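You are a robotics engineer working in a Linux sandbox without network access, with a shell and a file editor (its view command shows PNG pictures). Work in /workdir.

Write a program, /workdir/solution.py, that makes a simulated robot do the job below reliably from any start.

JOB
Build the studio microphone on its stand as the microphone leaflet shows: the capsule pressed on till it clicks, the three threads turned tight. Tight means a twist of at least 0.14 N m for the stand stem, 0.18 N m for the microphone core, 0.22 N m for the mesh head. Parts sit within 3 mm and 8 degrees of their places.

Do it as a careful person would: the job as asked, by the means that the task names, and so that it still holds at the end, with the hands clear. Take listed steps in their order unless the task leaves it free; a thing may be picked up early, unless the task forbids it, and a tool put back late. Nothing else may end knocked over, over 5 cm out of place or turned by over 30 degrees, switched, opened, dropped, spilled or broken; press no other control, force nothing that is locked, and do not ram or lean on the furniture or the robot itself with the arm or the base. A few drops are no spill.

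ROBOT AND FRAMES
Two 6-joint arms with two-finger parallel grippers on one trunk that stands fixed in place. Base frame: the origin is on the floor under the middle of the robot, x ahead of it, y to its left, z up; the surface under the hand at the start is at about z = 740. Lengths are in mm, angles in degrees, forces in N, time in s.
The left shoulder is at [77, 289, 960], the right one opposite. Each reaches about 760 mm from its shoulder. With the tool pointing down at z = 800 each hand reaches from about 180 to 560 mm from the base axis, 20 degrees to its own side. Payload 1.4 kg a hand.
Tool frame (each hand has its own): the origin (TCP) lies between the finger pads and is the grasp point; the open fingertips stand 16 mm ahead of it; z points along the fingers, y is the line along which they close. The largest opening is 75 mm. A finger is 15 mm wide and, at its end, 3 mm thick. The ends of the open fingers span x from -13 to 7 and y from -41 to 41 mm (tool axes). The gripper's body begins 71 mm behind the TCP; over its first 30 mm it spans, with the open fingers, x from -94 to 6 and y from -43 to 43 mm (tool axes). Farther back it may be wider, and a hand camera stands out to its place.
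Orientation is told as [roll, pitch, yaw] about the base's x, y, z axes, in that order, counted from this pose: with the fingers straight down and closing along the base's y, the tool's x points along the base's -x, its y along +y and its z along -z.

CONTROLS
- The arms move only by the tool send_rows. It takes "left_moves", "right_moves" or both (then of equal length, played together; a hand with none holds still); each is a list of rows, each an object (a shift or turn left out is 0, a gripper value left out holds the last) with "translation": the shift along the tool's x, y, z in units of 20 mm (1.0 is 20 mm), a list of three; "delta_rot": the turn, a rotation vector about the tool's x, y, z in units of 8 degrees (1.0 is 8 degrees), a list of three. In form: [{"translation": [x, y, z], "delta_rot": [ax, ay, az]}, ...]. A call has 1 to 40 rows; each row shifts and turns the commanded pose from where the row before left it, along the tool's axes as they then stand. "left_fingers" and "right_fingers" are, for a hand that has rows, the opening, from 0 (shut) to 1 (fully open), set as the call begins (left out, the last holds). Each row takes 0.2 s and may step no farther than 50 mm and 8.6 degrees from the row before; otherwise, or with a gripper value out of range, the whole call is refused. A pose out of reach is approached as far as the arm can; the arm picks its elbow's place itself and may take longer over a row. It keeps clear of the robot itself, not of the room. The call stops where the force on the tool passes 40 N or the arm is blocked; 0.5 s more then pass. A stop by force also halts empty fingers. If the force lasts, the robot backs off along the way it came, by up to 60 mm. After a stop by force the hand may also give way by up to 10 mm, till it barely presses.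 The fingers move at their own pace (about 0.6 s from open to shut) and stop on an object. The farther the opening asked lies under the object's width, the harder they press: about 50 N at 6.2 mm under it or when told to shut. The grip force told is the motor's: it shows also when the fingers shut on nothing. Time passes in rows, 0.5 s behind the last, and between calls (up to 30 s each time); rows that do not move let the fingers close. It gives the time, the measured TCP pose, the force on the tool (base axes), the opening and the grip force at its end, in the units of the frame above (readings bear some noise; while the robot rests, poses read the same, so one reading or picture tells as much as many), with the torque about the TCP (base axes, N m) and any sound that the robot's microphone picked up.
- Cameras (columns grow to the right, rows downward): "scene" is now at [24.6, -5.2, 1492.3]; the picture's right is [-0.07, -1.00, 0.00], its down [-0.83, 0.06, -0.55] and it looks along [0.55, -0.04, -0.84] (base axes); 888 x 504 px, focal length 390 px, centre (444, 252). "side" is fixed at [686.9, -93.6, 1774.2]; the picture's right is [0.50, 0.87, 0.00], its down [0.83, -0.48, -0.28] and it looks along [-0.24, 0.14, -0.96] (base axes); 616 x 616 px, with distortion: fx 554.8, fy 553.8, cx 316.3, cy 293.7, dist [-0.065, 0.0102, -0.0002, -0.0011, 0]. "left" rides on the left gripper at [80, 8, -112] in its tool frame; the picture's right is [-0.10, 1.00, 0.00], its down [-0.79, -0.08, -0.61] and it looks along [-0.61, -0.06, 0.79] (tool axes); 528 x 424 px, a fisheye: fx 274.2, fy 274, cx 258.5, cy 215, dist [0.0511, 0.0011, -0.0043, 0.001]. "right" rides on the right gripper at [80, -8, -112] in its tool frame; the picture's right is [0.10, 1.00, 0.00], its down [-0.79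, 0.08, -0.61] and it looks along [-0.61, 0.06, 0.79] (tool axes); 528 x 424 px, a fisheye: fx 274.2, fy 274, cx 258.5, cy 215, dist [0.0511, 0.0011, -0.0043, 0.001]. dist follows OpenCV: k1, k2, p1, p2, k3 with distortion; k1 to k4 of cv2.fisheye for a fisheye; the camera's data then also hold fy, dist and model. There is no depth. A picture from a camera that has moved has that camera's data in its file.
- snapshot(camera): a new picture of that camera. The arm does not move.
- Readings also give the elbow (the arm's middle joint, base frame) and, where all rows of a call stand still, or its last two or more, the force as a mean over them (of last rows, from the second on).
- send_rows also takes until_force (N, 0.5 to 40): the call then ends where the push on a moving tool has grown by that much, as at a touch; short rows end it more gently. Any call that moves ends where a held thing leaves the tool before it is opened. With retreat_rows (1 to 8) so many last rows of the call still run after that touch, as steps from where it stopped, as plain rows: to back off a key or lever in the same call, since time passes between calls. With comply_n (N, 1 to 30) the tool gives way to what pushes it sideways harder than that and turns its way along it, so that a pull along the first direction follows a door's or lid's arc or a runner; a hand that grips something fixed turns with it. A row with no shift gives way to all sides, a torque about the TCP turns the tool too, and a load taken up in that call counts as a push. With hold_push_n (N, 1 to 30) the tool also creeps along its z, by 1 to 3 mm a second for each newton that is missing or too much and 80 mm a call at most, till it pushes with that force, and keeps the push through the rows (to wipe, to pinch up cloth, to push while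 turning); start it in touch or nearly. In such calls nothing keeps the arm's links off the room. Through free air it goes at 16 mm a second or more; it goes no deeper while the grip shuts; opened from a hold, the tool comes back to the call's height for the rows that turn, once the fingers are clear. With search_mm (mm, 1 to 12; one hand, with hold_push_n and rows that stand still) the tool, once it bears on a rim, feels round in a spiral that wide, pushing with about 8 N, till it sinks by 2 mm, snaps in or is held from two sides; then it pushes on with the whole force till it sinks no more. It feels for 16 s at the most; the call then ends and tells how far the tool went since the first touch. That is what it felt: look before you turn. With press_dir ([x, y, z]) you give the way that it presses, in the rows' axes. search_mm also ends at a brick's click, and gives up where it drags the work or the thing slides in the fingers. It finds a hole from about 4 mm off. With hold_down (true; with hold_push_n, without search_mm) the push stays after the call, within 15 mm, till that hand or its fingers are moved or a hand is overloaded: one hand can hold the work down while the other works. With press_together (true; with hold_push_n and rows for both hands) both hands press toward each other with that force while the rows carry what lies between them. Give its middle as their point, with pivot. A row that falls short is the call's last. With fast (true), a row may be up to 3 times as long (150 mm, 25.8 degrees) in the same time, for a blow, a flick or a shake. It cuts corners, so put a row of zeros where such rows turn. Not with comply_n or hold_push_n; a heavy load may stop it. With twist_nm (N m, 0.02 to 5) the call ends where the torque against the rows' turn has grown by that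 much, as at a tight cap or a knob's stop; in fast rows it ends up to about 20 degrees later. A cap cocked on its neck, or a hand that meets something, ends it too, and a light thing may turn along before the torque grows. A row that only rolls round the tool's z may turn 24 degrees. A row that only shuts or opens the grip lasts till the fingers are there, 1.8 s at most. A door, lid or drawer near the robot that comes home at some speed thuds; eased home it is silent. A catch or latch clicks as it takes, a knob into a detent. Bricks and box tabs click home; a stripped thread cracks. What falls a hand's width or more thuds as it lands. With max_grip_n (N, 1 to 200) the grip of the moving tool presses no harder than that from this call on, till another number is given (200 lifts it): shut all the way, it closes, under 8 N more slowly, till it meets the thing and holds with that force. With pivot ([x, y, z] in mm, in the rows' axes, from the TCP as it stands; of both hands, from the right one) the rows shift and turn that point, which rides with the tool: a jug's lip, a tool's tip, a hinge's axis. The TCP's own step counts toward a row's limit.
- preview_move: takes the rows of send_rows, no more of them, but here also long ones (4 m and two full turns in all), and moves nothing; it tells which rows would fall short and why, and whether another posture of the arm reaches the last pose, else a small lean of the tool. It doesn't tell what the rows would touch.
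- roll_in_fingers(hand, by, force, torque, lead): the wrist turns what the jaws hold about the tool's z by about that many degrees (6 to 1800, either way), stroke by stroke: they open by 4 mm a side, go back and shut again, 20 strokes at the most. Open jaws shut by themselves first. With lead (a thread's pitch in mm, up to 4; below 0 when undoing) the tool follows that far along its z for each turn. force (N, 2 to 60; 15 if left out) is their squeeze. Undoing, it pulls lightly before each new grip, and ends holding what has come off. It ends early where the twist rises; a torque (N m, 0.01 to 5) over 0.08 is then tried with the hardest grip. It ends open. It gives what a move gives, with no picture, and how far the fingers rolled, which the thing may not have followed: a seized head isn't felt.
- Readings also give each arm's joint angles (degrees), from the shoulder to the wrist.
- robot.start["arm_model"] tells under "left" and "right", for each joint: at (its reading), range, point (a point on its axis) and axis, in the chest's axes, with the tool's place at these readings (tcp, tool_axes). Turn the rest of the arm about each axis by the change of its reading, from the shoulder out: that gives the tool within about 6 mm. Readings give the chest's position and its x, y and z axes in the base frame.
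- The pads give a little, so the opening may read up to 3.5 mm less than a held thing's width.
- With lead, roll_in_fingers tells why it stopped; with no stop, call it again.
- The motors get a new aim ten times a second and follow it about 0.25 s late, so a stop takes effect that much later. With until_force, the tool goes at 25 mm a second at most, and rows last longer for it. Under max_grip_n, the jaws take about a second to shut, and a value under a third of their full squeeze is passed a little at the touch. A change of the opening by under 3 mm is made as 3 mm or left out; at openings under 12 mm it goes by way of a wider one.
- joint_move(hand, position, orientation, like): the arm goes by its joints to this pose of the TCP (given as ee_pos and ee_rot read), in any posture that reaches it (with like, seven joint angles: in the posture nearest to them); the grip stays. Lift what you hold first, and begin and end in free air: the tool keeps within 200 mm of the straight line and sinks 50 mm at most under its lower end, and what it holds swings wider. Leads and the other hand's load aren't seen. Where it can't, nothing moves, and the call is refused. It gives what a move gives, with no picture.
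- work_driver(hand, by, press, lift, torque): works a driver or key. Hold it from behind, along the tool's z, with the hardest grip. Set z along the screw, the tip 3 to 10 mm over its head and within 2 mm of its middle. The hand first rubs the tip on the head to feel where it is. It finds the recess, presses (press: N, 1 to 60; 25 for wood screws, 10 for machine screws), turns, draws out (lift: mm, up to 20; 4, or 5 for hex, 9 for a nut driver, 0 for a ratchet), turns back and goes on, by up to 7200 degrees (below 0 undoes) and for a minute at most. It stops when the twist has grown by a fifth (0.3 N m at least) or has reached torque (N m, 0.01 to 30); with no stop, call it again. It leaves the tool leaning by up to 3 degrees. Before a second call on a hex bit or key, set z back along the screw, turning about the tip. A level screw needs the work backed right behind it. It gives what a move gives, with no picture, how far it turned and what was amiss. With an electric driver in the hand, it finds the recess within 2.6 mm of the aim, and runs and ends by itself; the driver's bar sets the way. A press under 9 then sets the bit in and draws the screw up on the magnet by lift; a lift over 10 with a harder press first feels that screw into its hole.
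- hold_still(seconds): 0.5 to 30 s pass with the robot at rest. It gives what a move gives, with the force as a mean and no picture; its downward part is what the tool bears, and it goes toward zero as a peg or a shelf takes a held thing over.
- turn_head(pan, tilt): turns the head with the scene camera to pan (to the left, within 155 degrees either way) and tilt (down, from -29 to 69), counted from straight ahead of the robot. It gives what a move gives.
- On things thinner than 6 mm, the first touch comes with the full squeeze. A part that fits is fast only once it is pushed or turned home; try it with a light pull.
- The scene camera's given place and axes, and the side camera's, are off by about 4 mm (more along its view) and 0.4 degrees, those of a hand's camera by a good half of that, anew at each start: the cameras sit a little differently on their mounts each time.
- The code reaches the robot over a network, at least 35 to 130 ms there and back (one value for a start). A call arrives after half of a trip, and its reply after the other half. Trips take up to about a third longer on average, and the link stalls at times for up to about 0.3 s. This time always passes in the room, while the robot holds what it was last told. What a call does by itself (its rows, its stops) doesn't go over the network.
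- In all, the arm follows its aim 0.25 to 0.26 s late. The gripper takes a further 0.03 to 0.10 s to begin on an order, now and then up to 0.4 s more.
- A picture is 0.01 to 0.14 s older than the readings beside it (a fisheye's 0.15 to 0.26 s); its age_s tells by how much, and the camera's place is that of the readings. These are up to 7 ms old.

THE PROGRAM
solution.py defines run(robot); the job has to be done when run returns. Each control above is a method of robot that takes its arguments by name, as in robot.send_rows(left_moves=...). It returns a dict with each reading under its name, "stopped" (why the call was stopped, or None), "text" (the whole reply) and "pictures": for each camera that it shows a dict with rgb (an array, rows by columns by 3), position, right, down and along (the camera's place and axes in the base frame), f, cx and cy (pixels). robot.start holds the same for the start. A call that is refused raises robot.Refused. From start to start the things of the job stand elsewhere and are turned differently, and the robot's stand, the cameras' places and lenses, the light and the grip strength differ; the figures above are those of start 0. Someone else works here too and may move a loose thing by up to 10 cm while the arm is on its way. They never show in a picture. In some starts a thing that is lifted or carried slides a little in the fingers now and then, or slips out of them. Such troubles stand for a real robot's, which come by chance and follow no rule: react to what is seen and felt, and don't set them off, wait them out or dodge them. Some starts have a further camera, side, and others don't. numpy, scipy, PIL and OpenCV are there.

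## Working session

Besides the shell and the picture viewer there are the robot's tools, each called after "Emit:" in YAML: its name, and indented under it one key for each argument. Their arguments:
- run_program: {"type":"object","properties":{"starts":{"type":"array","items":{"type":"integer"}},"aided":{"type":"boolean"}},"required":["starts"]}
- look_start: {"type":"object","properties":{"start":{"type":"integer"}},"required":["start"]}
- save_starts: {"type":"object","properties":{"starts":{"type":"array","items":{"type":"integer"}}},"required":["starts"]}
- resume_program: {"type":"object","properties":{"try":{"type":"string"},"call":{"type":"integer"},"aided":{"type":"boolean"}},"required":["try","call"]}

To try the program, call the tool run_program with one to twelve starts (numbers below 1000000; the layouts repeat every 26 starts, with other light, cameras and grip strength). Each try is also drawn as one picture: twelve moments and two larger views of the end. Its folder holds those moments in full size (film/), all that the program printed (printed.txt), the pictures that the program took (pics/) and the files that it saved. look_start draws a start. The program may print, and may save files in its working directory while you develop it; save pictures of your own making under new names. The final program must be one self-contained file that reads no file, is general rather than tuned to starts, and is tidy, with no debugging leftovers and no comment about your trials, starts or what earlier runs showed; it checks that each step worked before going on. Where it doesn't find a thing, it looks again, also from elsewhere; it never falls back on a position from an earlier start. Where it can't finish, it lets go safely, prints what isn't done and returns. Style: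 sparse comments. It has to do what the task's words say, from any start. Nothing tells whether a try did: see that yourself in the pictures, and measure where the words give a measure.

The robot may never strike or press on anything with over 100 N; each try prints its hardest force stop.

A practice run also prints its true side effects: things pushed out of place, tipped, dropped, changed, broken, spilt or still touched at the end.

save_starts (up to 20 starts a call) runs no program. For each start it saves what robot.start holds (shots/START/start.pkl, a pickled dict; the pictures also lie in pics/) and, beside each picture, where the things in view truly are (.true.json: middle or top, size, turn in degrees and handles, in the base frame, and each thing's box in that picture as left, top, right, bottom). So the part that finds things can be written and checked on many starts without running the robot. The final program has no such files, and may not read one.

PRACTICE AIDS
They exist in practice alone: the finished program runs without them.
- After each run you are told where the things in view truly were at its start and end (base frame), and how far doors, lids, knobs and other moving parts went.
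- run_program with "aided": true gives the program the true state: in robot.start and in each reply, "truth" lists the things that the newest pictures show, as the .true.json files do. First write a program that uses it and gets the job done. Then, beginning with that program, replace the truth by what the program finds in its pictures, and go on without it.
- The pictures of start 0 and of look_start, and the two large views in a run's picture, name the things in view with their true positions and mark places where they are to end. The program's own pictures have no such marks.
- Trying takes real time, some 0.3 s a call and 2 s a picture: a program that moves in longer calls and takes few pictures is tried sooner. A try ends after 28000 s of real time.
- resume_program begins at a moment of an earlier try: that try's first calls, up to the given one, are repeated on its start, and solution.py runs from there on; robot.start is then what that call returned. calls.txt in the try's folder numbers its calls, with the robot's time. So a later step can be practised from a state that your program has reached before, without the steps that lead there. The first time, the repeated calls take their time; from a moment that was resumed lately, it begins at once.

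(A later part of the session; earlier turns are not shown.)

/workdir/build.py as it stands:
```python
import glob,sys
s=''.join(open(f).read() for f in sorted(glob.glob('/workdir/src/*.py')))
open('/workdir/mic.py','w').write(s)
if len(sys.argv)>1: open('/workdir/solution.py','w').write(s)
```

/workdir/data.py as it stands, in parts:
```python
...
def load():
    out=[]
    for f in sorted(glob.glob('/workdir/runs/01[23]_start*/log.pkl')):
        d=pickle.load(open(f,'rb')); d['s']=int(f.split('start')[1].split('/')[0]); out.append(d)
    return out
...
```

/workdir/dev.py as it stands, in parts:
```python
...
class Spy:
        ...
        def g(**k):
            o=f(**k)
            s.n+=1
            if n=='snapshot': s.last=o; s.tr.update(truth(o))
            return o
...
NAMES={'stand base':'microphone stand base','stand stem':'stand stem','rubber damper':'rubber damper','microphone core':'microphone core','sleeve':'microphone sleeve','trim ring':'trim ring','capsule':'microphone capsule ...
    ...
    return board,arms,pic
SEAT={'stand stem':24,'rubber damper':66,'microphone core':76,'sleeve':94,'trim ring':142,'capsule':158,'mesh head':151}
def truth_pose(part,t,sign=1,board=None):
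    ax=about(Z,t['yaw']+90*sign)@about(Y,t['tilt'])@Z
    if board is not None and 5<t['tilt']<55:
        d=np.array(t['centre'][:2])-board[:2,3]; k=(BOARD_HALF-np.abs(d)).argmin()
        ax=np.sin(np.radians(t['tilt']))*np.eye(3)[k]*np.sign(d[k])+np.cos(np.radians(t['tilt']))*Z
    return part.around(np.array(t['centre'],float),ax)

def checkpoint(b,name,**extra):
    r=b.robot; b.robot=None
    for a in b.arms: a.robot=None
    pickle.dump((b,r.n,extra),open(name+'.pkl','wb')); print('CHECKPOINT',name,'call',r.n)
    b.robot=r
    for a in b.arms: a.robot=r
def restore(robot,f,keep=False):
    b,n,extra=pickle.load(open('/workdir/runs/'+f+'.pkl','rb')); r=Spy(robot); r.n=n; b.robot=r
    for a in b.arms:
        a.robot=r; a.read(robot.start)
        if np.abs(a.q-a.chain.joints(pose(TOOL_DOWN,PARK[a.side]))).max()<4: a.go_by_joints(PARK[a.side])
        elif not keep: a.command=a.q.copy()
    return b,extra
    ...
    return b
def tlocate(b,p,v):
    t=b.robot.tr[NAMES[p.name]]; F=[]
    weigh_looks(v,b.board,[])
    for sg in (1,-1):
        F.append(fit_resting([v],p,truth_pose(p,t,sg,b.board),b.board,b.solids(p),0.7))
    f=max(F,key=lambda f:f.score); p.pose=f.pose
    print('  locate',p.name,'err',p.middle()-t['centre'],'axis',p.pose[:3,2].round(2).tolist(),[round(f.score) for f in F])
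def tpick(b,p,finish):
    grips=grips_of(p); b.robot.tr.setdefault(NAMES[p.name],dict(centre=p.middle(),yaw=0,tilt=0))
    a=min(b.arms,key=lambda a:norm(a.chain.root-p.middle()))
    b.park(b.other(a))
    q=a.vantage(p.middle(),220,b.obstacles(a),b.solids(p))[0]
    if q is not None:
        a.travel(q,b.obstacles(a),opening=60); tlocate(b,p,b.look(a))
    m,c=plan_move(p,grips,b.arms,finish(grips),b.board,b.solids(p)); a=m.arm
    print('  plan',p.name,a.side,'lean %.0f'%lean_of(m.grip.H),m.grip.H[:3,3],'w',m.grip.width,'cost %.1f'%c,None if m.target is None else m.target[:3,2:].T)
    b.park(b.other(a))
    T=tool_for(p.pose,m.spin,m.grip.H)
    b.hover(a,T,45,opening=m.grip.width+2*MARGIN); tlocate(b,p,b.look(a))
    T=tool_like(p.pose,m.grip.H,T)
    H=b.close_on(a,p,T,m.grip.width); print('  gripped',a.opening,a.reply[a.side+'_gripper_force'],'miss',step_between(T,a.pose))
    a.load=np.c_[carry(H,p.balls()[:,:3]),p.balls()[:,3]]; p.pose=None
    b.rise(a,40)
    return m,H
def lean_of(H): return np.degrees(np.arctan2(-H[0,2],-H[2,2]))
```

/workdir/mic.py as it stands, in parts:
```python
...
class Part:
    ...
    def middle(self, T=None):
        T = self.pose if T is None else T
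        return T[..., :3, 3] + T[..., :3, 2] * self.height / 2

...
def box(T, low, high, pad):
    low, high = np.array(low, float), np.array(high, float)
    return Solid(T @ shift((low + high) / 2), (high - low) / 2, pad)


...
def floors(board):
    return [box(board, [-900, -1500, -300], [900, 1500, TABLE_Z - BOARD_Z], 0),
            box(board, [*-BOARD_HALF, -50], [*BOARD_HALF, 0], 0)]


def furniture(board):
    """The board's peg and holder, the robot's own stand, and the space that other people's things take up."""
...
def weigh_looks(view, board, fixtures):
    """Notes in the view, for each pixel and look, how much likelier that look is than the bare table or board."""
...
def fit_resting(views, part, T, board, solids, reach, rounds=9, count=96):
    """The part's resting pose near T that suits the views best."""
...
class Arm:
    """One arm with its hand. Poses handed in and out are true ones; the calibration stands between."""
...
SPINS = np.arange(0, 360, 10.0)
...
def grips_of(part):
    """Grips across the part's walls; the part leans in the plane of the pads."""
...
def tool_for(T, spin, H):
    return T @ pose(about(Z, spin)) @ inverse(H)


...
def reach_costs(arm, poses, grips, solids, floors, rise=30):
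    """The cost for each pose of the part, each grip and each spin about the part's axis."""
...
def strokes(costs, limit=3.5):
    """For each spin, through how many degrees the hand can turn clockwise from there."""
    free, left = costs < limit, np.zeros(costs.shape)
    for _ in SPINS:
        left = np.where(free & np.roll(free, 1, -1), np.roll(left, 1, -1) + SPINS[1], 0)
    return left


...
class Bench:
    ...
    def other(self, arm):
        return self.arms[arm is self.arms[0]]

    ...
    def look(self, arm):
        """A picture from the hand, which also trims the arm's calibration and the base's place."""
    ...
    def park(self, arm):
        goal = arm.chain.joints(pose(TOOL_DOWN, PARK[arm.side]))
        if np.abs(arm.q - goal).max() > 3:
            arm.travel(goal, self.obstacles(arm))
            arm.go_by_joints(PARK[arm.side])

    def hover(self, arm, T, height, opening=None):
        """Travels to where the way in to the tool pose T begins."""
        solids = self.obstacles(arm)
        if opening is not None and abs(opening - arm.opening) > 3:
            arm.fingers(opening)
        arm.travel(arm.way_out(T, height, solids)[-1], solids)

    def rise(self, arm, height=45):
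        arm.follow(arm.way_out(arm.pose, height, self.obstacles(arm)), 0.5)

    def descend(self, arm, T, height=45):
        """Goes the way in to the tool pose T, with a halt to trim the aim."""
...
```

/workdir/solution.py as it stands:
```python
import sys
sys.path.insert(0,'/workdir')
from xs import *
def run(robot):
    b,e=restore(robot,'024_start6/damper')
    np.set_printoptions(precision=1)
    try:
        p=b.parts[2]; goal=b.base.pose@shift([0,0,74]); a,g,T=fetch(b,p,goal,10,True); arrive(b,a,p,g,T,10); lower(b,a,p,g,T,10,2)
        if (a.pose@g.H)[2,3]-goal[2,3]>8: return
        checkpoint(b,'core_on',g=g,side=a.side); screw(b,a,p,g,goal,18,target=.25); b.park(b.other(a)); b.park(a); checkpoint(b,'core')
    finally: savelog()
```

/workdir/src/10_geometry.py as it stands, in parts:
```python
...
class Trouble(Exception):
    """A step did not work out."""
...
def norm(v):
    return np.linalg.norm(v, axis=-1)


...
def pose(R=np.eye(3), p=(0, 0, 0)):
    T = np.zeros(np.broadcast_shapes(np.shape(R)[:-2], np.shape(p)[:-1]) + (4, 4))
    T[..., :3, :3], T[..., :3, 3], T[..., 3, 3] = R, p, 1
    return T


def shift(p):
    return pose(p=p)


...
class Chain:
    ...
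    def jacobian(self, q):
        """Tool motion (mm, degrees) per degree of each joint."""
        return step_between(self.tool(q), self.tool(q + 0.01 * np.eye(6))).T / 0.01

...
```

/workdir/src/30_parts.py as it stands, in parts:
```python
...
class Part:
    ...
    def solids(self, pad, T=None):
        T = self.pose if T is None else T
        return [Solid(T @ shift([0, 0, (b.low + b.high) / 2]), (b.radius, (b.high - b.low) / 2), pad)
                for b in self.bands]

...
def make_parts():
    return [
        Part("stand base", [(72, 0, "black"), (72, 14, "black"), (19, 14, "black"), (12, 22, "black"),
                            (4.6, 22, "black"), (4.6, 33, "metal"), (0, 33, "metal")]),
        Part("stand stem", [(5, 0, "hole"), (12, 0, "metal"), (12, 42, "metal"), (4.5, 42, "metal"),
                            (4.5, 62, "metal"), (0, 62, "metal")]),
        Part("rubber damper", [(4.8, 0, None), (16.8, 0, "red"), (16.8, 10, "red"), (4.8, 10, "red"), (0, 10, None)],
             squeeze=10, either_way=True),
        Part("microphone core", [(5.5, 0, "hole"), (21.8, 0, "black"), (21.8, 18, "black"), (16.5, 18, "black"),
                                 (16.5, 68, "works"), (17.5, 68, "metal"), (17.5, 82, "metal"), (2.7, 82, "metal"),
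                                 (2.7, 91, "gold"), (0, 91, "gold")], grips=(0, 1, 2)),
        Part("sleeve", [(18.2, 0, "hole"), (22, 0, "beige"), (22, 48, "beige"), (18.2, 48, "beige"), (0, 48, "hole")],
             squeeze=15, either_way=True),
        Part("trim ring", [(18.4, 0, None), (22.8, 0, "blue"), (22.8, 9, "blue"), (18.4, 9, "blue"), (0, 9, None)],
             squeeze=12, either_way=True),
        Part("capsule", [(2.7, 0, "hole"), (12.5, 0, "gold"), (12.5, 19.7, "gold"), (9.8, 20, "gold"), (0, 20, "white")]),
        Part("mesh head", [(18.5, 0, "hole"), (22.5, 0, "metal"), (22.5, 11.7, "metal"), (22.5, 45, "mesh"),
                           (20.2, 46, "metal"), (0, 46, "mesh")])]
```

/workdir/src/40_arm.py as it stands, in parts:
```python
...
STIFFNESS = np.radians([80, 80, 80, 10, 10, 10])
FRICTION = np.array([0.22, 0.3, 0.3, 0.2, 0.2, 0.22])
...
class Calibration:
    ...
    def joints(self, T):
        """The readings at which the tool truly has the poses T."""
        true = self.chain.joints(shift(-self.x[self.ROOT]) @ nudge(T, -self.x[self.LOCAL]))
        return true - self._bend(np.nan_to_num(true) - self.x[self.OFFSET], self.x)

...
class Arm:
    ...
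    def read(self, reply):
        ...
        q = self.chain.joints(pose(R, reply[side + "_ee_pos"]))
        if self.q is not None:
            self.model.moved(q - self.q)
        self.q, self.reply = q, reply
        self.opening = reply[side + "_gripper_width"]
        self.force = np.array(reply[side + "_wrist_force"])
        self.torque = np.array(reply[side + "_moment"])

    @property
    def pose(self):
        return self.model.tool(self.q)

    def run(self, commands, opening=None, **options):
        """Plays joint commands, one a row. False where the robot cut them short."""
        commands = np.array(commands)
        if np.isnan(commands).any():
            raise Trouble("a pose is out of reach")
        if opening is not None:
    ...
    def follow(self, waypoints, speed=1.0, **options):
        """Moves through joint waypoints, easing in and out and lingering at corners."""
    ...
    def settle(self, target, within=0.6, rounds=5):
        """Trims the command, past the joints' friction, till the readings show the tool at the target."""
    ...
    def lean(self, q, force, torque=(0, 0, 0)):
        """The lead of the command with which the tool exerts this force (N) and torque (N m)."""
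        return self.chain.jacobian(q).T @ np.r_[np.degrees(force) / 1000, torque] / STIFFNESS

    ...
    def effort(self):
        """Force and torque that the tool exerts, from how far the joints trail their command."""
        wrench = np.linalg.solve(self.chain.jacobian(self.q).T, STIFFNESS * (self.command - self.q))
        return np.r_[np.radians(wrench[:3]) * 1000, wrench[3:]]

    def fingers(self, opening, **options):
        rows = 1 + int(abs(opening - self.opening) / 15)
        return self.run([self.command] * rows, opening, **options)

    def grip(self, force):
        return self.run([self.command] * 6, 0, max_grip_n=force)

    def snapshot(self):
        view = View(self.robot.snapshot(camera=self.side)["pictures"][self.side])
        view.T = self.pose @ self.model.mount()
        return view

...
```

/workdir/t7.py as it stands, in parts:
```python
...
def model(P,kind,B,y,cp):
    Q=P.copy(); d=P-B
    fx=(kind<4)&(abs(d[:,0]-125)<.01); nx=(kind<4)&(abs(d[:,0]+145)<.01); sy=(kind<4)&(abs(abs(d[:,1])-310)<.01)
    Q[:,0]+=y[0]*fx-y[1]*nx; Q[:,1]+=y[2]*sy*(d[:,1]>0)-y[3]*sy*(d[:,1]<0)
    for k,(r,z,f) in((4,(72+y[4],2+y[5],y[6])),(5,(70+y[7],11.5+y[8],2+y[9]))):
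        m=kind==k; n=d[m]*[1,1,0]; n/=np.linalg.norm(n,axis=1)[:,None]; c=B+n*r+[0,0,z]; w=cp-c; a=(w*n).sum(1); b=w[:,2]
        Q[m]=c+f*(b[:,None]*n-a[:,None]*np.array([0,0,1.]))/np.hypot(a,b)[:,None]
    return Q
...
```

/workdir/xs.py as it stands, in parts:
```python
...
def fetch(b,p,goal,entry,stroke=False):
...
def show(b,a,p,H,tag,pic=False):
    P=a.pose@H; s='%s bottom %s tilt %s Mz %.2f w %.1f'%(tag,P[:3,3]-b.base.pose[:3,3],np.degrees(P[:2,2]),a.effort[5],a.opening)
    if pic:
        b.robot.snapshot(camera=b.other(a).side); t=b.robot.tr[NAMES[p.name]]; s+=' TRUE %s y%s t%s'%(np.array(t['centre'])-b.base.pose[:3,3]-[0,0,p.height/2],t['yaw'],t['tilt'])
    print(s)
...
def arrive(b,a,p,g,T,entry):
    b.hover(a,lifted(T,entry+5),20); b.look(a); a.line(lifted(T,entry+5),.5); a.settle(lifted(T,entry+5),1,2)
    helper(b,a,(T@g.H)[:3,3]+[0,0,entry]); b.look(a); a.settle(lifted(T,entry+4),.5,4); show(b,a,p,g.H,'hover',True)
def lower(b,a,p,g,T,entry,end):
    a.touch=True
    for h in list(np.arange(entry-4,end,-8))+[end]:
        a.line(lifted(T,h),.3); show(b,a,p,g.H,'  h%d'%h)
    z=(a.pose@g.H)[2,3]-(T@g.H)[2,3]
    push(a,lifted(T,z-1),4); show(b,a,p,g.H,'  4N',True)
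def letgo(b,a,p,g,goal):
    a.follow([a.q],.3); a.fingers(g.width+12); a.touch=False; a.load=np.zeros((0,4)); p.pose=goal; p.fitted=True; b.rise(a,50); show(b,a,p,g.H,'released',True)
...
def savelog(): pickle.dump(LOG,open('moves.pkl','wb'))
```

View /workdir/runs/025_start6/film.png

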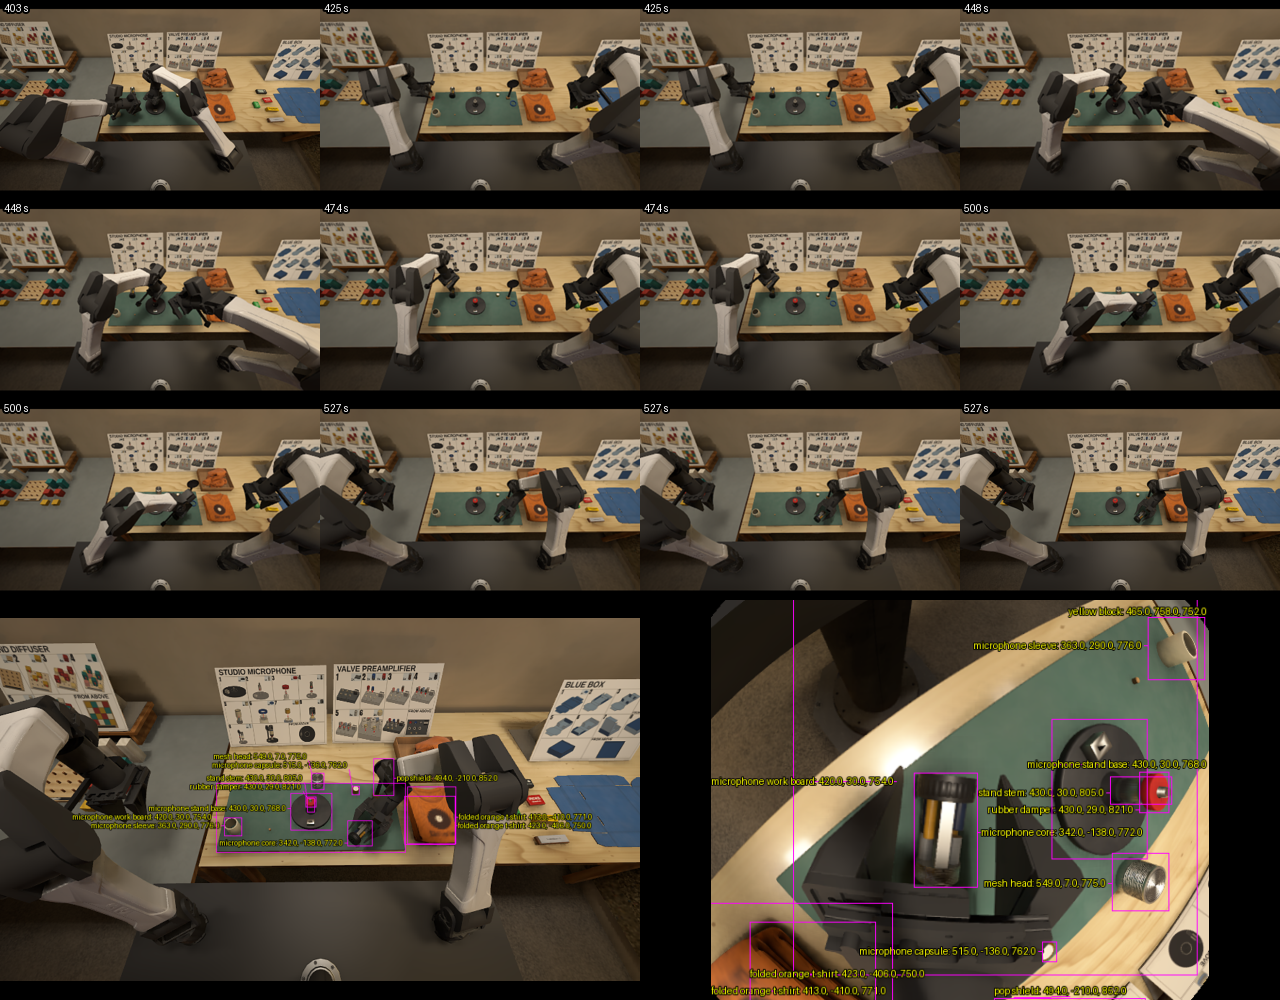

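```bash
cd /workdir; python3 - <<'E'
f='src/30_parts.py'; s=open(f).read()
s=s.replace('''(21.8, 18, "black"), (16.5, 18, "black"),
                                 (16.5, 68, "works"), (17.5, 68, "metal"), (17.5, 82, "metal"), (2.7, 82, "metal"),
                                 (2.7, 91, "gold"), (0, 91, "gold")], grips=(0, 1, 2)),''','''(21.8, 18, "black"), (17.5, 18, "black"),
                                 (17.5, 68, "works"), (17.5, 82, "metal"), (2.7, 82, "metal"), (2.7, 91, "gold"),
                                 (0, 91, "gold")], grips=(0, 1)),''')
open(f,'w').write(s)
f='dev.py'; s=open(f).read()
a=s.index('def tlocate'); b=s.index('def tpick')
s=s[:a]+'''def tlocate(b,p,v):
    t=b.robot.tr[NAMES[p.name]]; C=[truth_pose(p,t,sg,b.board) for sg in (1,-1)]
    if t['tilt']>55:
        if not getattr(p,'known',0):
            weigh_looks(v,b.board,[])
            F=[fit_resting([v],p,c,b.board,b.solids(p),1.5) for c in C]; p.pose=max(F,key=lambda f:f.score).pose; p.known=1
        C=[max(C,key=lambda c:c[:3,2]@p.pose[:3,2])]
    p.pose=C[0]
    print('  locate',p.name,t['centre'],'axis',p.pose[:3,2].round(2).tolist())
'''+s[b:]
s=s.replace("SEAT={'stand stem':24,'rubber damper':66,'microphone core':76,'sleeve':94,'trim ring':142,'capsule':158,'mesh head':151}","SEAT={'stand stem':22,'rubber damper':64,'microphone core':74,'sleeve':92,'trim ring':140,'capsule':156,'mesh head':149}")
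s=s.replace('''    for a in b.arms:
        a.robot=r; a.read(robot.start)
        if np''','''    for old,new in zip([b.base]+b.parts,make_parts()):
        for k in new.__dict__:
            if k not in('pose','fitted'): old.__dict__[k]=new.__dict__[k]
    for a in b.arms:
        a.robot=r; a.read(robot.start)
        if np''')
open(f,'w').write(s)
E
python3 build.py
```

```text
(no output)
```

Emit:
resume_program:
  try: "024_start6"
  call: 271
  aided: true

```text
start 6: the program ran to its end; ended at 565 s after 66 calls; force stops 0; side effects: none; picture: runs/026_start6/film.png
truly, at the start (base frame, mm): rubber damper middle [497.0, 349.0, 753.0], turned -62.0 degrees; microphone sleeve middle [363.0, 290.0, 776.0], turned 0.0 degrees; trim ring middle [444.0, -242.0, 756.0], turned 157.0 degrees; pop shield middle [492.0, -210.0, 852.0], turned -90.0 degrees; stand stem middle [434.0, 253.0, 764.0], turned -90.0 degrees; microphone core middle [541.0, 205.0, 771.0], turned 80.0 degrees; microphone capsule middle [515.0, -136.0, 762.0], turned -27.0 degrees; mesh head middle [549.0, 7.0, 775.0], turned -93.0 degrees; microphone stand base middle [430.0, 30.0, 768.0], turned -90.0 degrees; microphone work board middle [420.0, 30.0, 754.0], turned -90.0 degrees
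truly, at the end (base frame, mm): rubber damper middle [430.0, 29.0, 821.0], turned 159.0 degrees; microphone sleeve middle [363.0, 290.0, 776.0], turned 0.0 degrees; trim ring middle [444.0, -242.0, 756.0], turned 157.0 degrees; pop shield middle [493.0, -210.0, 852.0], turned -90.0 degrees; stand stem middle [430.0, 30.0, 805.0], turned -145.0 degrees; microphone core middle [430.0, 30.0, 876.0], turned 55.0 degrees; microphone capsule middle [515.0, -136.0, 762.0], turned -27.0 degrees; mesh head middle [549.0, 7.0, 775.0], turned -93.0 degrees; folded orange t-shirt middle [413.0, -410.0, 771.0], turned -89.0 degrees; folded orange t-shirt middle [423.0, -406.0, 750.0], turned -91.0 degrees; earplug case middle [430.0, -695.0, 749.0], turned -2.0 degrees; yellow block middle [465.0, 758.0, 752.0], turned -86.0 degrees; orange t-shirt middle [665.0, -456.0, 778.0], its own corners (two of the hem, then the upper outer ends) [[653.0, -475.0, 745.0], [662.0, -423.0, 746.0], [636.0, -367.0, 745.0], [726.0, -505.0, 745.0]], the middle of its top edge [658.0, -430.0, 813.0], 18% lying open
   LEAD at park right [ 0.5 -0.5  1.3 -0.7 -0.3 -0.7]
  locate microphone core [541.0, 205.0, 771.0] axis [0.98, -0.17, -0.09]
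  plan microphone core left lean 100 [43.   0.   1.5] w 35.0 cost 1.9 [[  0.7   0.7   0. ]
 [431.3 196.3 773.8]]
  locate microphone core [541.0, 205.0, 771.0] axis [0.98, -0.17, -0.09]
  gripped 35.2 27.5 miss [ 0.8 -0.   0.3  0.2 -0.2  0. ]
  locate microphone core [465.0, 231.0, 772.0] axis [0.82, 0.57, -0.05]
  plan microphone core left lean 60 [ 6.3  0.  13.3] w 43.6 cost 0.8 None
  locate microphone core [465.0, 231.0, 772.0] axis [0.82, 0.57, -0.05]
  gripped 43.6 28.5 miss [-0.6 -1.1  1.4 -0.2  0.3 -0. ]
hover bottom [-0.4  0.6 89.2] tilt [-0.3 -0. ] Mz 0.22 w 43.6 TRUE [-1.7  0.3 89.5] y175.0 t1
  h6 bottom [-1.4 -0.2 81.5] tilt [-0.1  0.1] Mz 0.02 w 43.6
  h2 bottom [-0.5 -1.  77.5] tilt [-0.3  0.3] Mz 0.00 w 43.6
  4N bottom [-0.9 -1.2 76.6] tilt [0.2 0.4] Mz -0.23 w 43.6 TRUE [-0.7  0.3 78.5] y175.0 t0
CHECKPOINT core_on call 327
stroke 140.0
  turned 120 bottom [-2.9 -2.8 77.9] tilt [0.3 0.6] Mz -1.14 w 43.6 TRUE [-0.7  0.3 78.5] y55.0 t0
CHECKPOINT core call 337
```

```bash
cd /workdir; cat > t22.py <<'E'
from dev import *
import sys
np.set_printoptions(precision=2)
L=pickle.load(open('runs/%s/moves.pkl'%sys.argv[1],'rb'))
a,b=map(int,sys.argv[2:4])
for i,(s,c0,C,q0,q1,n,t) in list(enumerate(L))[a:b or None]: print(i,s[0],len(C),'q',q1,'lead',C[-1]-q1,'dq',q1-q0,n>0,t)
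E
python3 t22.py 026_start6 -22 0; tail -25 runs/026_start6/calls.txt | cut -c1-200
```

```text
29 l 2 q [ -0.11  65.08 -26.05 -17.66 -24.96  24.75] lead [ 0.31 -0.45  0.04 -0.06 -0.16 -0.2 ] dq [ 0.14 -0.09 -0.67  0.92  0.06 -0.08] False False
30 l 6 q [ -0.1   64.99 -25.94 -17.76 -25.14  24.78] lead [ 0.3  -0.35 -0.07  0.05  0.02 -0.23] dq [ 0.01 -0.09  0.11 -0.11 -0.18  0.03] False False
31 l 7 q [  0.37  60.93 -25.28 -13.82 -24.72  24.29] lead [ 0.24 -1.16  0.1   0.84 -0.13 -0.23] dq [ 0.47 -4.06  0.66  3.94  0.42 -0.49] True False
32 l 18 q [ -50.32   20.67   34.21 -103.18   41.28   29.7 ] lead [-0.18 -0.84 -0.14 -1.51  0.91 -0.29] dq [-50.69 -40.26  59.49 -89.36  66.     5.41] True False
33 l 3 q [ -50.52   22.22   35.38 -106.41   41.61   30.16] lead [-0.22 -0.2   0.15 -1.8   0.98  0.32] dq [-0.2   1.54  1.18 -3.23  0.32  0.46] True False
34 l 2 q [ -50.6    22.11   36.05 -108.64   42.5    30.3 ] lead [-0.37 -0.33 -0.19 -1.49  1.06  0.18] dq [-0.07 -0.11  0.67 -2.23  0.89  0.13] True False
35 l 2 q [ -50.88   22.22   35.76 -107.3    42.76   30.39] lead [-0.24 -0.45 -0.49 -0.91  0.8   0.09] dq [-0.28  0.12 -0.29  1.35  0.26  0.09] True False
36 r 17 q [ 10.7   20.29  -0.64 -27.23  38.69  71.35] lead [ 0.17  0.44 -0.33 -0.25  0.08  0.17] dq [ 40.52  12.88  -3.02 -17.82  38.45  41.32] False False
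37 l 2 q [ -50.64   22.68   35.38 -107.53   41.98   30.65] lead [ 0.17 -0.03 -0.51 -1.54  0.19  0.21] dq [ 0.24  0.46 -0.38 -0.23 -0.78  0.27] True False
38 l 2 q [ -50.3    22.63   35.25 -108.12   41.85   30.77] lead [ 0.06 -0.56 -0.37 -1.64  0.73  0.09] dq [ 0.35 -0.05 -0.13 -0.59 -0.14  0.11] True False
39 l 1 q [ -50.62   22.57   35.67 -108.18   42.4    30.69] lead [-0.06 -0.74  0.03 -1.72  0.7  -0.35] dq [-0.32 -0.06  0.42 -0.06  0.55 -0.08] True False
40 l 2 q [ -50.77   22.22   35.68 -108.81   42.58   30.22] lead [-0.15 -0.56 -0.57 -1.23  0.51  0.11] dq [-0.15 -0.35  0.02 -0.63  0.19 -0.47] True False
41 l 4 q [ -50.92   23.5    36.01 -110.1    42.59   30.56] lead [ 0.21  0.25 -0.08 -0.08 -0.21 -0.07] dq [-0.15  1.27  0.33 -1.29  0.    0.33] True True
42 l 2 q [ -50.76   24.36   36.21 -111.44   42.67   30.66] lead [ 0.05  0.09 -0.03  0.28 -0.29 -0.23] dq [ 0.16  0.86  0.2  -1.34  0.08  0.1 ] True True
43 l 5 q [ -50.55   24.38   36.01 -110.86   42.18   30.82] lead [-0.01  1.21  1.05  2.95 -1.19 -0.46] dq [ 0.21  0.02 -0.2   0.58 -0.49  0.16] True True
44 l 6 q [ -50.63   24.43   35.96 -110.75   42.32   30.97] lead [ 0.07  1.15  1.1   2.84 -1.33 -0.61] dq [-0.08  0.05 -0.05  0.1   0.14  0.16] True True
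45 l 28 q [ -21.17   53.3   -20.39  -20.79  -58.31 -109.36] lead [ 0.35  1.05  0.15 -0.18  2.29 -0.07] dq [  29.46   28.87  -56.35   89.96 -100.62 -140.33] True True
46 l 2 q [ -20.97   53.29  -20.52  -20.58  -58.4  -109.4 ] lead [ 0.15  0.15 -0.17  0.08  0.38 -0.09] dq [ 0.2  -0.02 -0.13  0.21 -0.09 -0.04] True True
47 l 1 q [ -20.99   53.67  -21.46  -19.92  -58.39 -109.59] lead [ 0.17 -0.23  0.76 -0.58  0.38  0.1 ] dq [-0.02  0.39 -0.93  0.66  0.01 -0.19] True True
48 l 6 q [ -21.08   50.86  -27.    -11.31  -58.39 -109.38] lead [ 0.09 -0.52 -0.04  0.3  -0.   -0.21] dq [-0.09 -2.82 -5.54  8.61  0.    0.21] False False
49 r 17 q [-29.39   7.1    2.98  -9.79   0.3   29.99] lead [-0.22 -0.11 -0.35  0.17 -0.3  -0.38] dq [-40.09 -13.18   3.61  17.44 -38.4  -41.36] False False
50 l 20 q [ 29.33   7.24   2.43  -9.69  -0.36 -29.73] lead [ 0.25 -0.26  0.22  0.07  0.36  0.15] dq [ 50.41 -43.62  29.43   1.62  58.03  79.65] False False
313 528.2 s send_rows
314 529.1 s send_rows
315 530.1 s send_rows
316 534.2 s send_rows
317 534.3 s snapshot
318 534.4 s snapshot
319 535.4 s send_rows
320 536.4 s send_rows
321 537.1 s send_rows
322 538.1 s send_rows
323 538.2 s snapshot
324 539.6 s send_rows
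325 540.5 s send_rows
326 542.1 s send_rows
327 542.2 s snapshot
328 544.0 s send_rows
329 550.2 s send_rows
330 550.3 s snapshot
331 551.3 s send_rows
332 552.3 s send_rows
333 554.1 s send_rows
334 558.1 s send_rows
335 558.9 s joint_move
336 564.5 s send_rows
337 565.3 s joint_move
```

View /workdir/runs/026_start6/film.png

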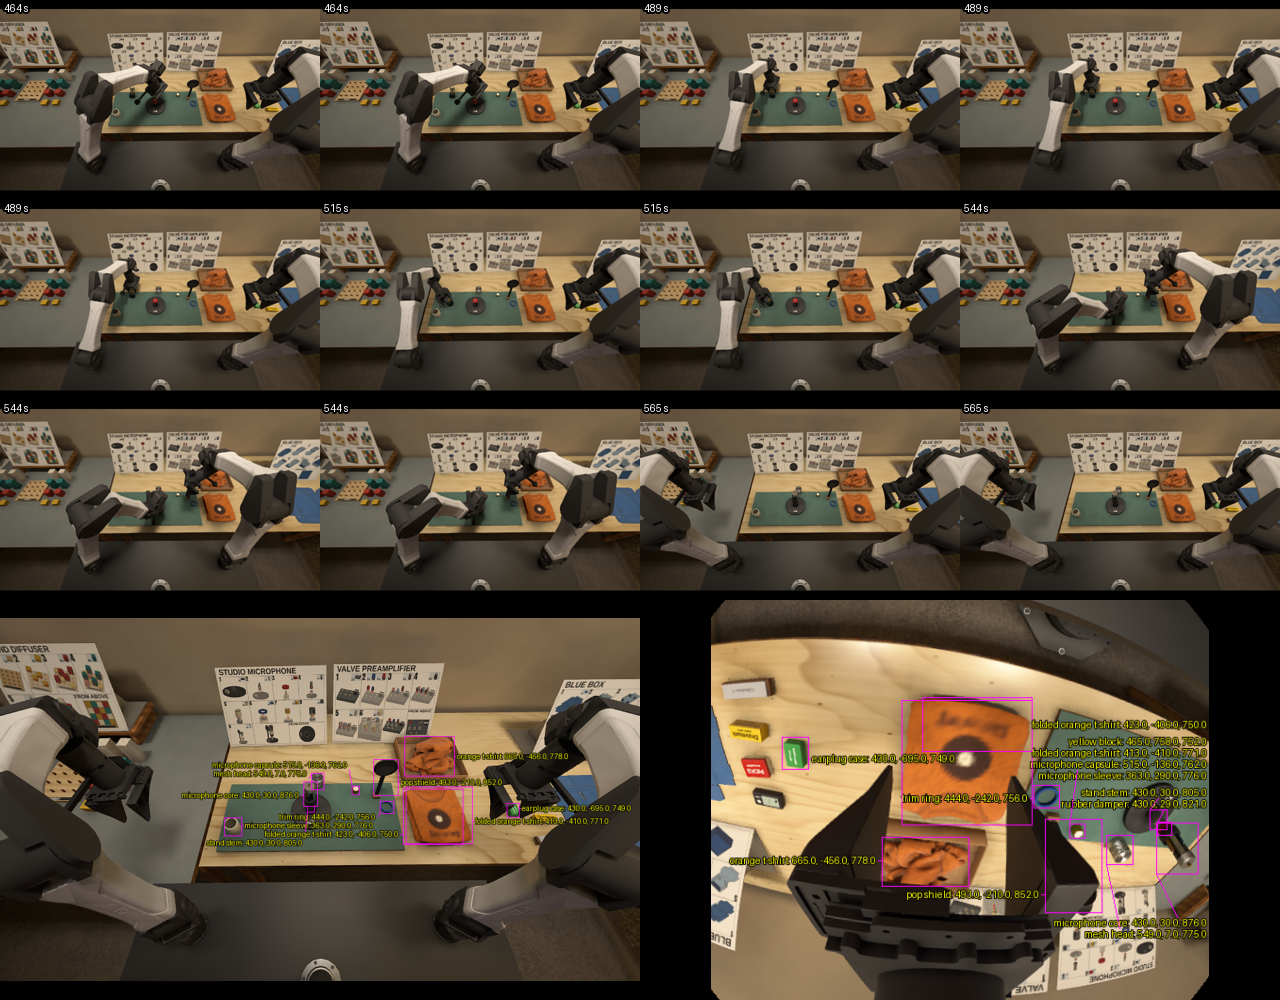

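```bash
cd /workdir; cat > t23.py <<'E'
from dev import *
import json,glob,time
class R: pass
P={p.name:p for p in make_parts()}
G={n:grips_of(P[n]) for n in ('stand stem','microphone core','mesh head')}; print({k:len(v) for k,v in G.items()})
seen=set()
for s in range(26):
    r=R(); r.start=pickle.load(open('shots/%d/start.pkl'%s,'rb')); tr={}
    for f in glob.glob('shots/%d/pics/*.true.json'%s): tr.update({t['name']:t for t in json.load(open(f))['things']})
    board=shift(np.round(np.array(tr['pop shield']['centre'])+[-72,240,0],-1)*[1,1,0]+[0,0,752]); base=board@shift([10,0,0])
    arms=[Arm(r,h) for h in('left','right')]
    txt='%2d %s %s'%(s,base[:2,3],[round(norm(base[:2,3]-a.chain.root[:2])) for a in arms])
    sol=furniture(board)+[box(board,[62,-282,120],[82,-198,204],5),box(board,[66,-250,0],[78,-230,120],5),box(base,[-65,-14,0],[-39,14,28],0)]+P['stand base'].solids(0,base)
    for n in G:
        gs=[g for g in G[n] if -45<lean_of(g.H)<65 and g.cost<1.2]
        L=np.array([strokes(reach_costs(a,(base@shift([0,0,SEAT[n]+2]))[None],gs,sol,floors(board),0)[0]).max(-1) for a in arms]).max(0)
        le=np.array([round(lean_of(g.H)) for g in gs])
        txt+=' | '+' '.join('%3d'%L[le==k].max(initial=0) for k in (0,10,20,30,40,50,60))
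    print(txt,flush=True)
E
python3 t23.py
```

```text
{'stand stem': 244, 'microphone core': 361, 'mesh head': 267}
 0 [480. -70.] [560, 479] | 230 220 220 200 200 180 160 |  70 220 220 200 180 180 160 |  30 220 180 160 160 160 160
 1 [480.  30.] [499, 534] |  60 230 220 200 180 170 160 |  40 230 200 180 170 170 160 |  10   0 150 150 150 150 150
 2 [430.  30.] [458, 496] | 230 230 220 210 190 180 170 | 230 230 210 210 190 180 170 |  60 230 200 180 170 170 160
 3 [530.  30.] [542, 574] |  10   0 120 140 140 140 140 |   0   0 100 140 140 140 140 |   0   0   0 100 120 140 140
 4 [480.  30.] [499, 534] |  60 230 220 200 180 170 160 |  40 230 200 180 170 170 160 |  10   0 150 150 150 150 150
 5 [480. -70.] [560, 479] | 230 220 220 200 200 180 160 |  70 220 220 200 180 180 160 |  30 220 180 160 160 160 160
 6 [430.  30.] [458, 496] | 230 230 220 210 190 180 170 | 230 230 210 210 190 180 170 |  60 230 200 180 170 170 160
 7 [430. -20.] [489, 464] | 230 230 220 210 190 180 170 | 230 230 220 210 190 180 170 |  50 230 190 180 170 160 160
 8 [480.  30.] [500, 534] |  60 230 220 200 180 170 160 |  40 230 200 180 170 170 160 |  10   0 150 150 150 150 150
 9 [530.  80.] [519, 604] |  30 230 190 170 170 170 150 |  10   0 150 170 150 150 150 |   0   0  90 130 150 150 150
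10 [ 530. -120.] [630, 503] |  50 220 220 200 180 170 160 |  40 220 190 180 170 160 160 |   0   0 140 150 160 160 150
11 [430. -20.] [489, 464] | 230 230 220 210 190 180 170 | 230 230 220 210 190 180 170 |  50 230 190 180 170 160 160
12 [480. -20.] [528, 505] |  50 230 210 190 180 170 160 |  30 230 190 170 170 170 160 |   0   0 140 150 150 150 150
13 [ 430. -120.] [560, 411] | 230 230 210 210 190 170 160 | 230 230 210 210 190 180 170 | 230 230 210 210 190 170 170
14 [ 530. -120.] [630, 503] |  50 220 220 200 180 170 160 |  40 220 190 180 170 160 160 |   0   0 140 150 160 160 150
15 [480.  80.] [474, 566] | 230 230 220 210 190 180 170 |  80 230 220 200 180 180 170 |  40 230 180 170 160 160 160
16 [430. -70.] [523, 436] | 230 220 220 200 190 180 160 | 230 220 220 200 190 180 170 | 230 220 220 190 180 170 160
17 [480.  30.] [499, 534] |  60 230 220 200 180 170 160 |  40 230 200 180 170 170 160 |  10   0 150 150 150 150 150
18 [530. -20.] [568, 547] |   0   0 120 140 140 140 140 |   0   0  80 120 140 140 140 |   0   0   0 100 120 130 140
19 [580. -70.] [638, 568] |   0   0   0 110 130 130 130 |   0   0   0  90 120 130 130 |   0   0   0  60 100 110 130
20 [ 530. -120.] [630, 503] |  50 220 220 200 180 170 160 |  40 220 190 180 170 160 160 |   0   0 140 150 160 160 150
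21 [530. -70.] [598, 523] |  30  80 180 170 170 160 150 |  10   0 150 150 150 150 150 |   0   0  90 130 140 150 150
22 [480. -70.] [560, 479] | 230 220 220 200 200 180 160 |  70 220 220 200 180 180 160 |  30 220 180 160 160 160 160
23 [480.  30.] [499, 534] |  60 230 220 200 180 170 160 |  40 230 200 180 170 170 160 |  10   0 150 150 150 150 150
24 [480. -20.] [528, 505] |  50 230 210 190 180 170 160 |  30 230 190 170 170 170 160 |   0   0 140 150 150 150 150
25 [430.  30.] [458, 496] | 230 230 220 210 190 180 170 | 230 230 210 210 190 180 170 |  60 230 200 180 170 170 160
```

```bash
cd /workdir; python3 - <<'E'
f='src/40_arm.py'; s=open(f).read()
a=s.index('    @property\n    def effort'); b=s.index('    def fingers')
s=s[:a]+'''    def effort(self, way=0):
        """The likeliest force and torque that the tool exerts, from how far joints that moved this way trail."""
        A = self.chain.jacobian(self.q).T * np.r_[np.degrees([1e-3] * 3), 1, 1, 1]
        usual, noise = np.diag([3, 3, 5, 0.12, 0.12, 0.6]) ** 2, np.diag(0.2 * STIFFNESS) ** 2
        trail = self.command - self.q - FRICTION * way
        return usual @ A.T @ np.linalg.solve(A @ usual @ A.T + noise, STIFFNESS * trail)

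'''+s[b:]
open(f,'w').write(s)
f='xs.py'; s=open(f).read()
s=s.replace('a.effort[5]','a.effort()[5]')
s+='''
def best_stroke(b,p,P):
    gs=[g for g in grips_of(p) if -5<lean_of(g.H)<55 and g.cost<1.2]
    C=np.array([reach_costs(a,P[None],gs,b.solids(p),floors(b.board),0)[0] for a in b.arms]); L=strokes(C)
    cost=300/(L+1)+np.array([g.cost+lean_of(g.H)/25 for g in gs])[:,None]
    i,j,k=np.unravel_index(cost.argmin(),cost.shape)
    print('  stroke',b.arms[i].side,'lean %.0f'%lean_of(gs[j].H),gs[j].H[:3,3],gs[j].width,L[i,j,k])
    return b.arms[i],gs[j],SPINS[k]-np.arange(5,L[i,j,k]-4,5)
def screw2(b,p,goal,F,n,stop=None):
    P=goal@shift([0,0,2]); p.pose=P; a,g,sp=best_stroke(b,p,P); b.park(b.other(a)); T=tool_for(P,sp,g.H); total=0
    mid=T[len(T)//2]; b.hover(a,mid,60,opening=g.width+12); b.look(a); b.descend(a,mid,60); a.follow(a.model.joints(T[:len(T)//2][::-1]))
    for i in range(n):
        a.settle(T[0],1,1); f=F[min(i,len(F)-1)]; a.grip(f); Q=a.model.joints(T); gf=a.reply[a.side+'_gripper_force']
        a.follow([q+a.lean(q,[0,0,-3]) for q in Q],.8); total+=sp[0]-sp[-1]
        E=a.effort(np.clip((Q[-1]-Q[-3])/.5,-1,1)); b.robot.snapshot(camera=a.side); t=b.robot.tr[NAMES[p.name]]
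        print('  turned',total,'F',f,gf,'w',a.opening,'E',E[:3],E[3:].round(2).tolist(),'lead',(a.command-a.q).round(2).tolist(),'z',t['centre'][2]-752-p.height/2,'yaw',t['yaw'],'base',b.robot.tr[NAMES['stand base']]['yaw'])
        a.run([Q[-1]]*3,g.width+12)
        if i==n-1 or (stop and -E[5]>stop): break
        a.follow(Q[::-1])
    a.follow(Q[len(T)//2:][::-1]); p.pose=goal; p.fitted=True; b.rise(a,60)
'''
open(f,'w').write(s)
open('solution.py','w').write('''import sys
sys.path.insert(0,'/workdir')
from xs import *
def run(robot):
    b,e=restore(robot,'026_start6/core')
    try:
        p=b.parts[2]; goal=b.base.pose@shift([0,0,74]); screw2(b,p,goal,[14,14,14,14,14,14,14,18,18],9)
        b.park(b.arms[0]); b.park(b.arms[1]); checkpoint(b,'core')
    finally: savelog()
''')
E
python3 build.py
```

```text
(no output)
```

Emit:
resume_program:
  try: "026_start6"
  call: 337
  aided: true

```text
start 6: the program crashed; ended at 694 s after 47 calls; force stops 0; side effects: mic core is still touched; picture: runs/027_start6/film.png
truly, at the start (base frame, mm): rubber damper middle [497.0, 349.0, 753.0], turned -62.0 degrees; microphone sleeve middle [363.0, 290.0, 776.0], turned 0.0 degrees; trim ring middle [444.0, -242.0, 756.0], turned 157.0 degrees; pop shield middle [492.0, -210.0, 852.0], turned -90.0 degrees; stand stem middle [434.0, 253.0, 764.0], turned -90.0 degrees; microphone core middle [541.0, 205.0, 771.0], turned 80.0 degrees; microphone capsule middle [515.0, -136.0, 762.0], turned -27.0 degrees; mesh head middle [549.0, 7.0, 775.0], turned -93.0 degrees; microphone stand base middle [430.0, 30.0, 768.0], turned -90.0 degrees; microphone work board middle [420.0, 30.0, 754.0], turned -90.0 degrees
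truly, at the end (base frame, mm): rubber damper middle [430.0, 29.0, 821.0], turned 149.0 degrees; microphone sleeve middle [363.0, 290.0, 776.0], turned 0.0 degrees; trim ring middle [444.0, -242.0, 756.0], turned 157.0 degrees; pop shield middle [493.0, -210.0, 852.0], turned -90.0 degrees; stand stem middle [430.0, 30.0, 805.0], turned -155.0 degrees; microphone core middle [430.0, 30.0, 872.0], turned 154.0 degrees; microphone capsule middle [515.0, -136.0, 762.0], turned -27.0 degrees; mesh head middle [549.0, 7.0, 775.0], turned -93.0 degrees; microphone stand base middle [430.0, 30.0, 768.0], turned -90.0 degrees; microphone work board middle [420.0, 30.0, 754.0], turned -90.0 degrees; folded orange t-shirt middle [413.0, -410.0, 771.0], turned -89.0 degrees; folded orange t-shirt middle [423.0, -406.0, 750.0], turned -91.0 degrees; earplug case middle [430.0, -695.0, 749.0], turned -2.0 degrees; microphone leaflet middle [862.0, 178.0, 873.0], turned -88.0 degrees; orange t-shirt middle [665.0, -456.0, 778.0], its own corners (two of the hem, then the upper outer ends) [[653.0, -475.0, 745.0], [662.0, -423.0, 746.0], [636.0, -367.0, 745.0], [726.0, -505.0, 745.0]], the middle of its top edge [658.0, -430.0, 813.0], 18% lying open
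  stroke left lean -0 [ 3.  0. 54.] 35.0 230.0
  turned 220.0 F 14 14.3 w 35.6 E [ 0.2  0.2 -2.6] [0.02, 0.04, -0.08] lead [0.13, 0.72, 0.52, 0.4, -0.43, -0.65] z 77.5 yaw -164.0 base -90.0
  turned 440.0 F 14 15.2 w 35.2 E [ 0.2  0.3 -2.7] [-0.05, -0.03, -0.11] lead [0.12, 0.32, 1.19, -0.17, -0.5, -0.76] z 76.5 yaw -22.0 base -90.0
  turned 660.0 F 14 15.8 w 35.2 E [ 0.4  0.1 -3.7] [-0.03, -0.06, -0.07] lead [0.1, 0.56, 1.44, -0.46, -0.45, -0.63] z 75.5 yaw 118.0 base -90.0
  turned 880.0 F 14 15.3 w 35.6 E [ 0.2  0.4 -2.8] [-0.13, -0.05, -0.13] lead [0.2, -0.0, 1.66, -0.46, -0.75, -0.89] z 74.5 yaw -102.0 base -90.0
  turned 1100.0 F 14 15.8 w 35.6 E [-0.5  0.5 -1.8] [-0.16, -0.06, -0.22] lead [0.03, -0.43, 1.75, -0.09, -0.96, -1.31] z 74.5 yaw 154.0 base -90.0
   !! [('stopped', 'stopped in row 20 (left hand): the held thing left the tool; the commanded pose is now the measured one')]
  turned 1320.0 F 14 12.2 w 4.0 E [-0.1 -0.1 -0.3] [0.03, 0.01, 0.04] lead [0.0, 0.0, 0.0, 0.0, 0.0, 0.0] z 74.5 yaw 154.0 base -90.0
Traceback (most recent call last):
  File "solution.py", line 7, in run
    p=b.parts[2]; goal=b.base.pose@shift([0,0,74]); screw2(b,p,goal,[14,14,14,14,14,14,14,18,18],9)
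                                                    ~~~~~~^^^^^^^^^^^^^^^^^^^^^^^^^^^^^^^^^^^^^^^^^
  File "/workdir/xs.py", line 83, in screw2
    a.run([Q[-1]]*3,g.width+12)
    ~~~~~^^^^^^^^^^^^^^^^^^^^^^
  File "/workdir/xs.py", line 5, in run_
    c0,q0=self.command.copy(),self.q.copy(); ok=_run(self,commands,opening,**o)
                                                ~~~~^^^^^^^^^^^^^^^^^^^^^^^^^^^
  File "/workdir/mic.py", line 989, in run
    self.read(self.robot.send_rows(**{self.side + "_moves": rows}, **options))
              ~~~~~~~~~~~~~~~~~~~~^^^^^^^^^^^^^^^^^^^^^^^^^^^^^^^^^^^^^^^^^^^
  File "/workdir/dev.py", line 17, in g
    o=f(**k)
Refused: row 1 steps farther than a row can; nothing moved
```

```bash
cd /workdir
python3 - <<'E'
s=open('xs.py').read()
a=s.index('def best_stroke')
s=s[:a]+'''def best_stroke(b,p,P):
    gs=[g for g in grips_of(p) if -5<lean_of(g.H)<55 and g.cost<1.2]
    C=np.array([reach_costs(a,P[None],gs,b.solids(p),floors(b.board),0)[0] for a in b.arms]); L=strokes(C)
    cost=300/(L+1)+np.array([g.cost+abs(lean_of(g.H)-10)/25 for g in gs])[:,None]
    i,j,k=np.unravel_index(cost.argmin(),cost.shape)
    print('  stroke',b.arms[i].side,'lean %.0f'%lean_of(gs[j].H),gs[j].H[:3,3],gs[j].width,L[i,j,k])
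    return b.arms[i],gs[j],SPINS[k]-np.arange(5,L[i,j,k]-4,5)
def screw2(b,p,goal,F,n,stop=.38):
    P=goal@shift([0,0,2]); p.pose=P; a,g,sp=best_stroke(b,p,P); b.park(b.other(a)); T=tool_for(P,sp,g.H); total=0
    mid=T[len(T)//2]; b.hover(a,mid,60,opening=g.width+12); b.look(a); b.descend(a,mid,60); a.follow(a.model.joints(T[:len(T)//2][::-1]))
    for i in range(n):
        a.settle(T[0],1,1); a.grip(F); Q=a.model.joints(T); k=0; M=0; Ms=[]
        while k<len(Q)-1 and M<stop:
            j=min(len(Q)-1,k+(3 if M<.2 else 1))
            if not a.run([q+a.lean(q,[0,0,-3]) for q in Q[k+1:j+1]]): raise Trouble('stopped')
            M=-a.effort(np.clip((Q[j]-Q[j-1])/.3,-1,1))[5]; total+=5*(j-k); k=j; Ms.append(round(M*100))
        b.robot.snapshot(camera=a.side); t=b.robot.tr[NAMES[p.name]]
        print('  turned',total,'w',a.opening,Ms,'z',t['centre'][2]-752-p.height/2,'yaw',t['yaw'],'base',b.robot.tr[NAMES['stand base']]['yaw'],'told',a.torque,'off',(a.pose@g.H)[:3,3]-P[:3,3])
        a.run([a.q]*3,g.width+12)
        if i==n-1 or M>stop: break
        a.follow(Q[:k][::-1])
    p.pose=goal; p.fitted=True; b.rise(a,60)
def slide(b,k,seat,entry,F=4,**extra):
    p=b.parts[k]; goal=b.base.pose@shift([0,0,seat]); a,g,T=fetch(b,p,goal,entry); arrive(b,a,p,g,T,entry); lower(b,a,p,g,T,entry,2)
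    return p,goal,a,g,T
'''
open('xs.py','w').write(s)
open('solution.py','w').write('''import sys
sys.path.insert(0,'/workdir')
from xs import *
def run(robot):
    b,e=restore(robot,'026_start6/core')
    try:
        p=b.parts[2]; goal=b.base.pose@shift([0,0,74]); screw2(b,p,goal,30,9)
        b.park(b.arms[0]); b.park(b.arms[1]); checkpoint(b,'core')
        for k,seat,entry in ((3,92,73),(4,140,25)):
            p,goal,a,g,T=slide(b,k,seat,entry)
            if (a.pose@g.H)[2,3]-goal[2,3]>4: return
            letgo(b,a,p,g,goal); b.park(b.other(a)); b.park(a); checkpoint(b,p.name.split()[-1])
    finally: savelog()
''')
E
python3 build.py
```

```text
(no output)
```

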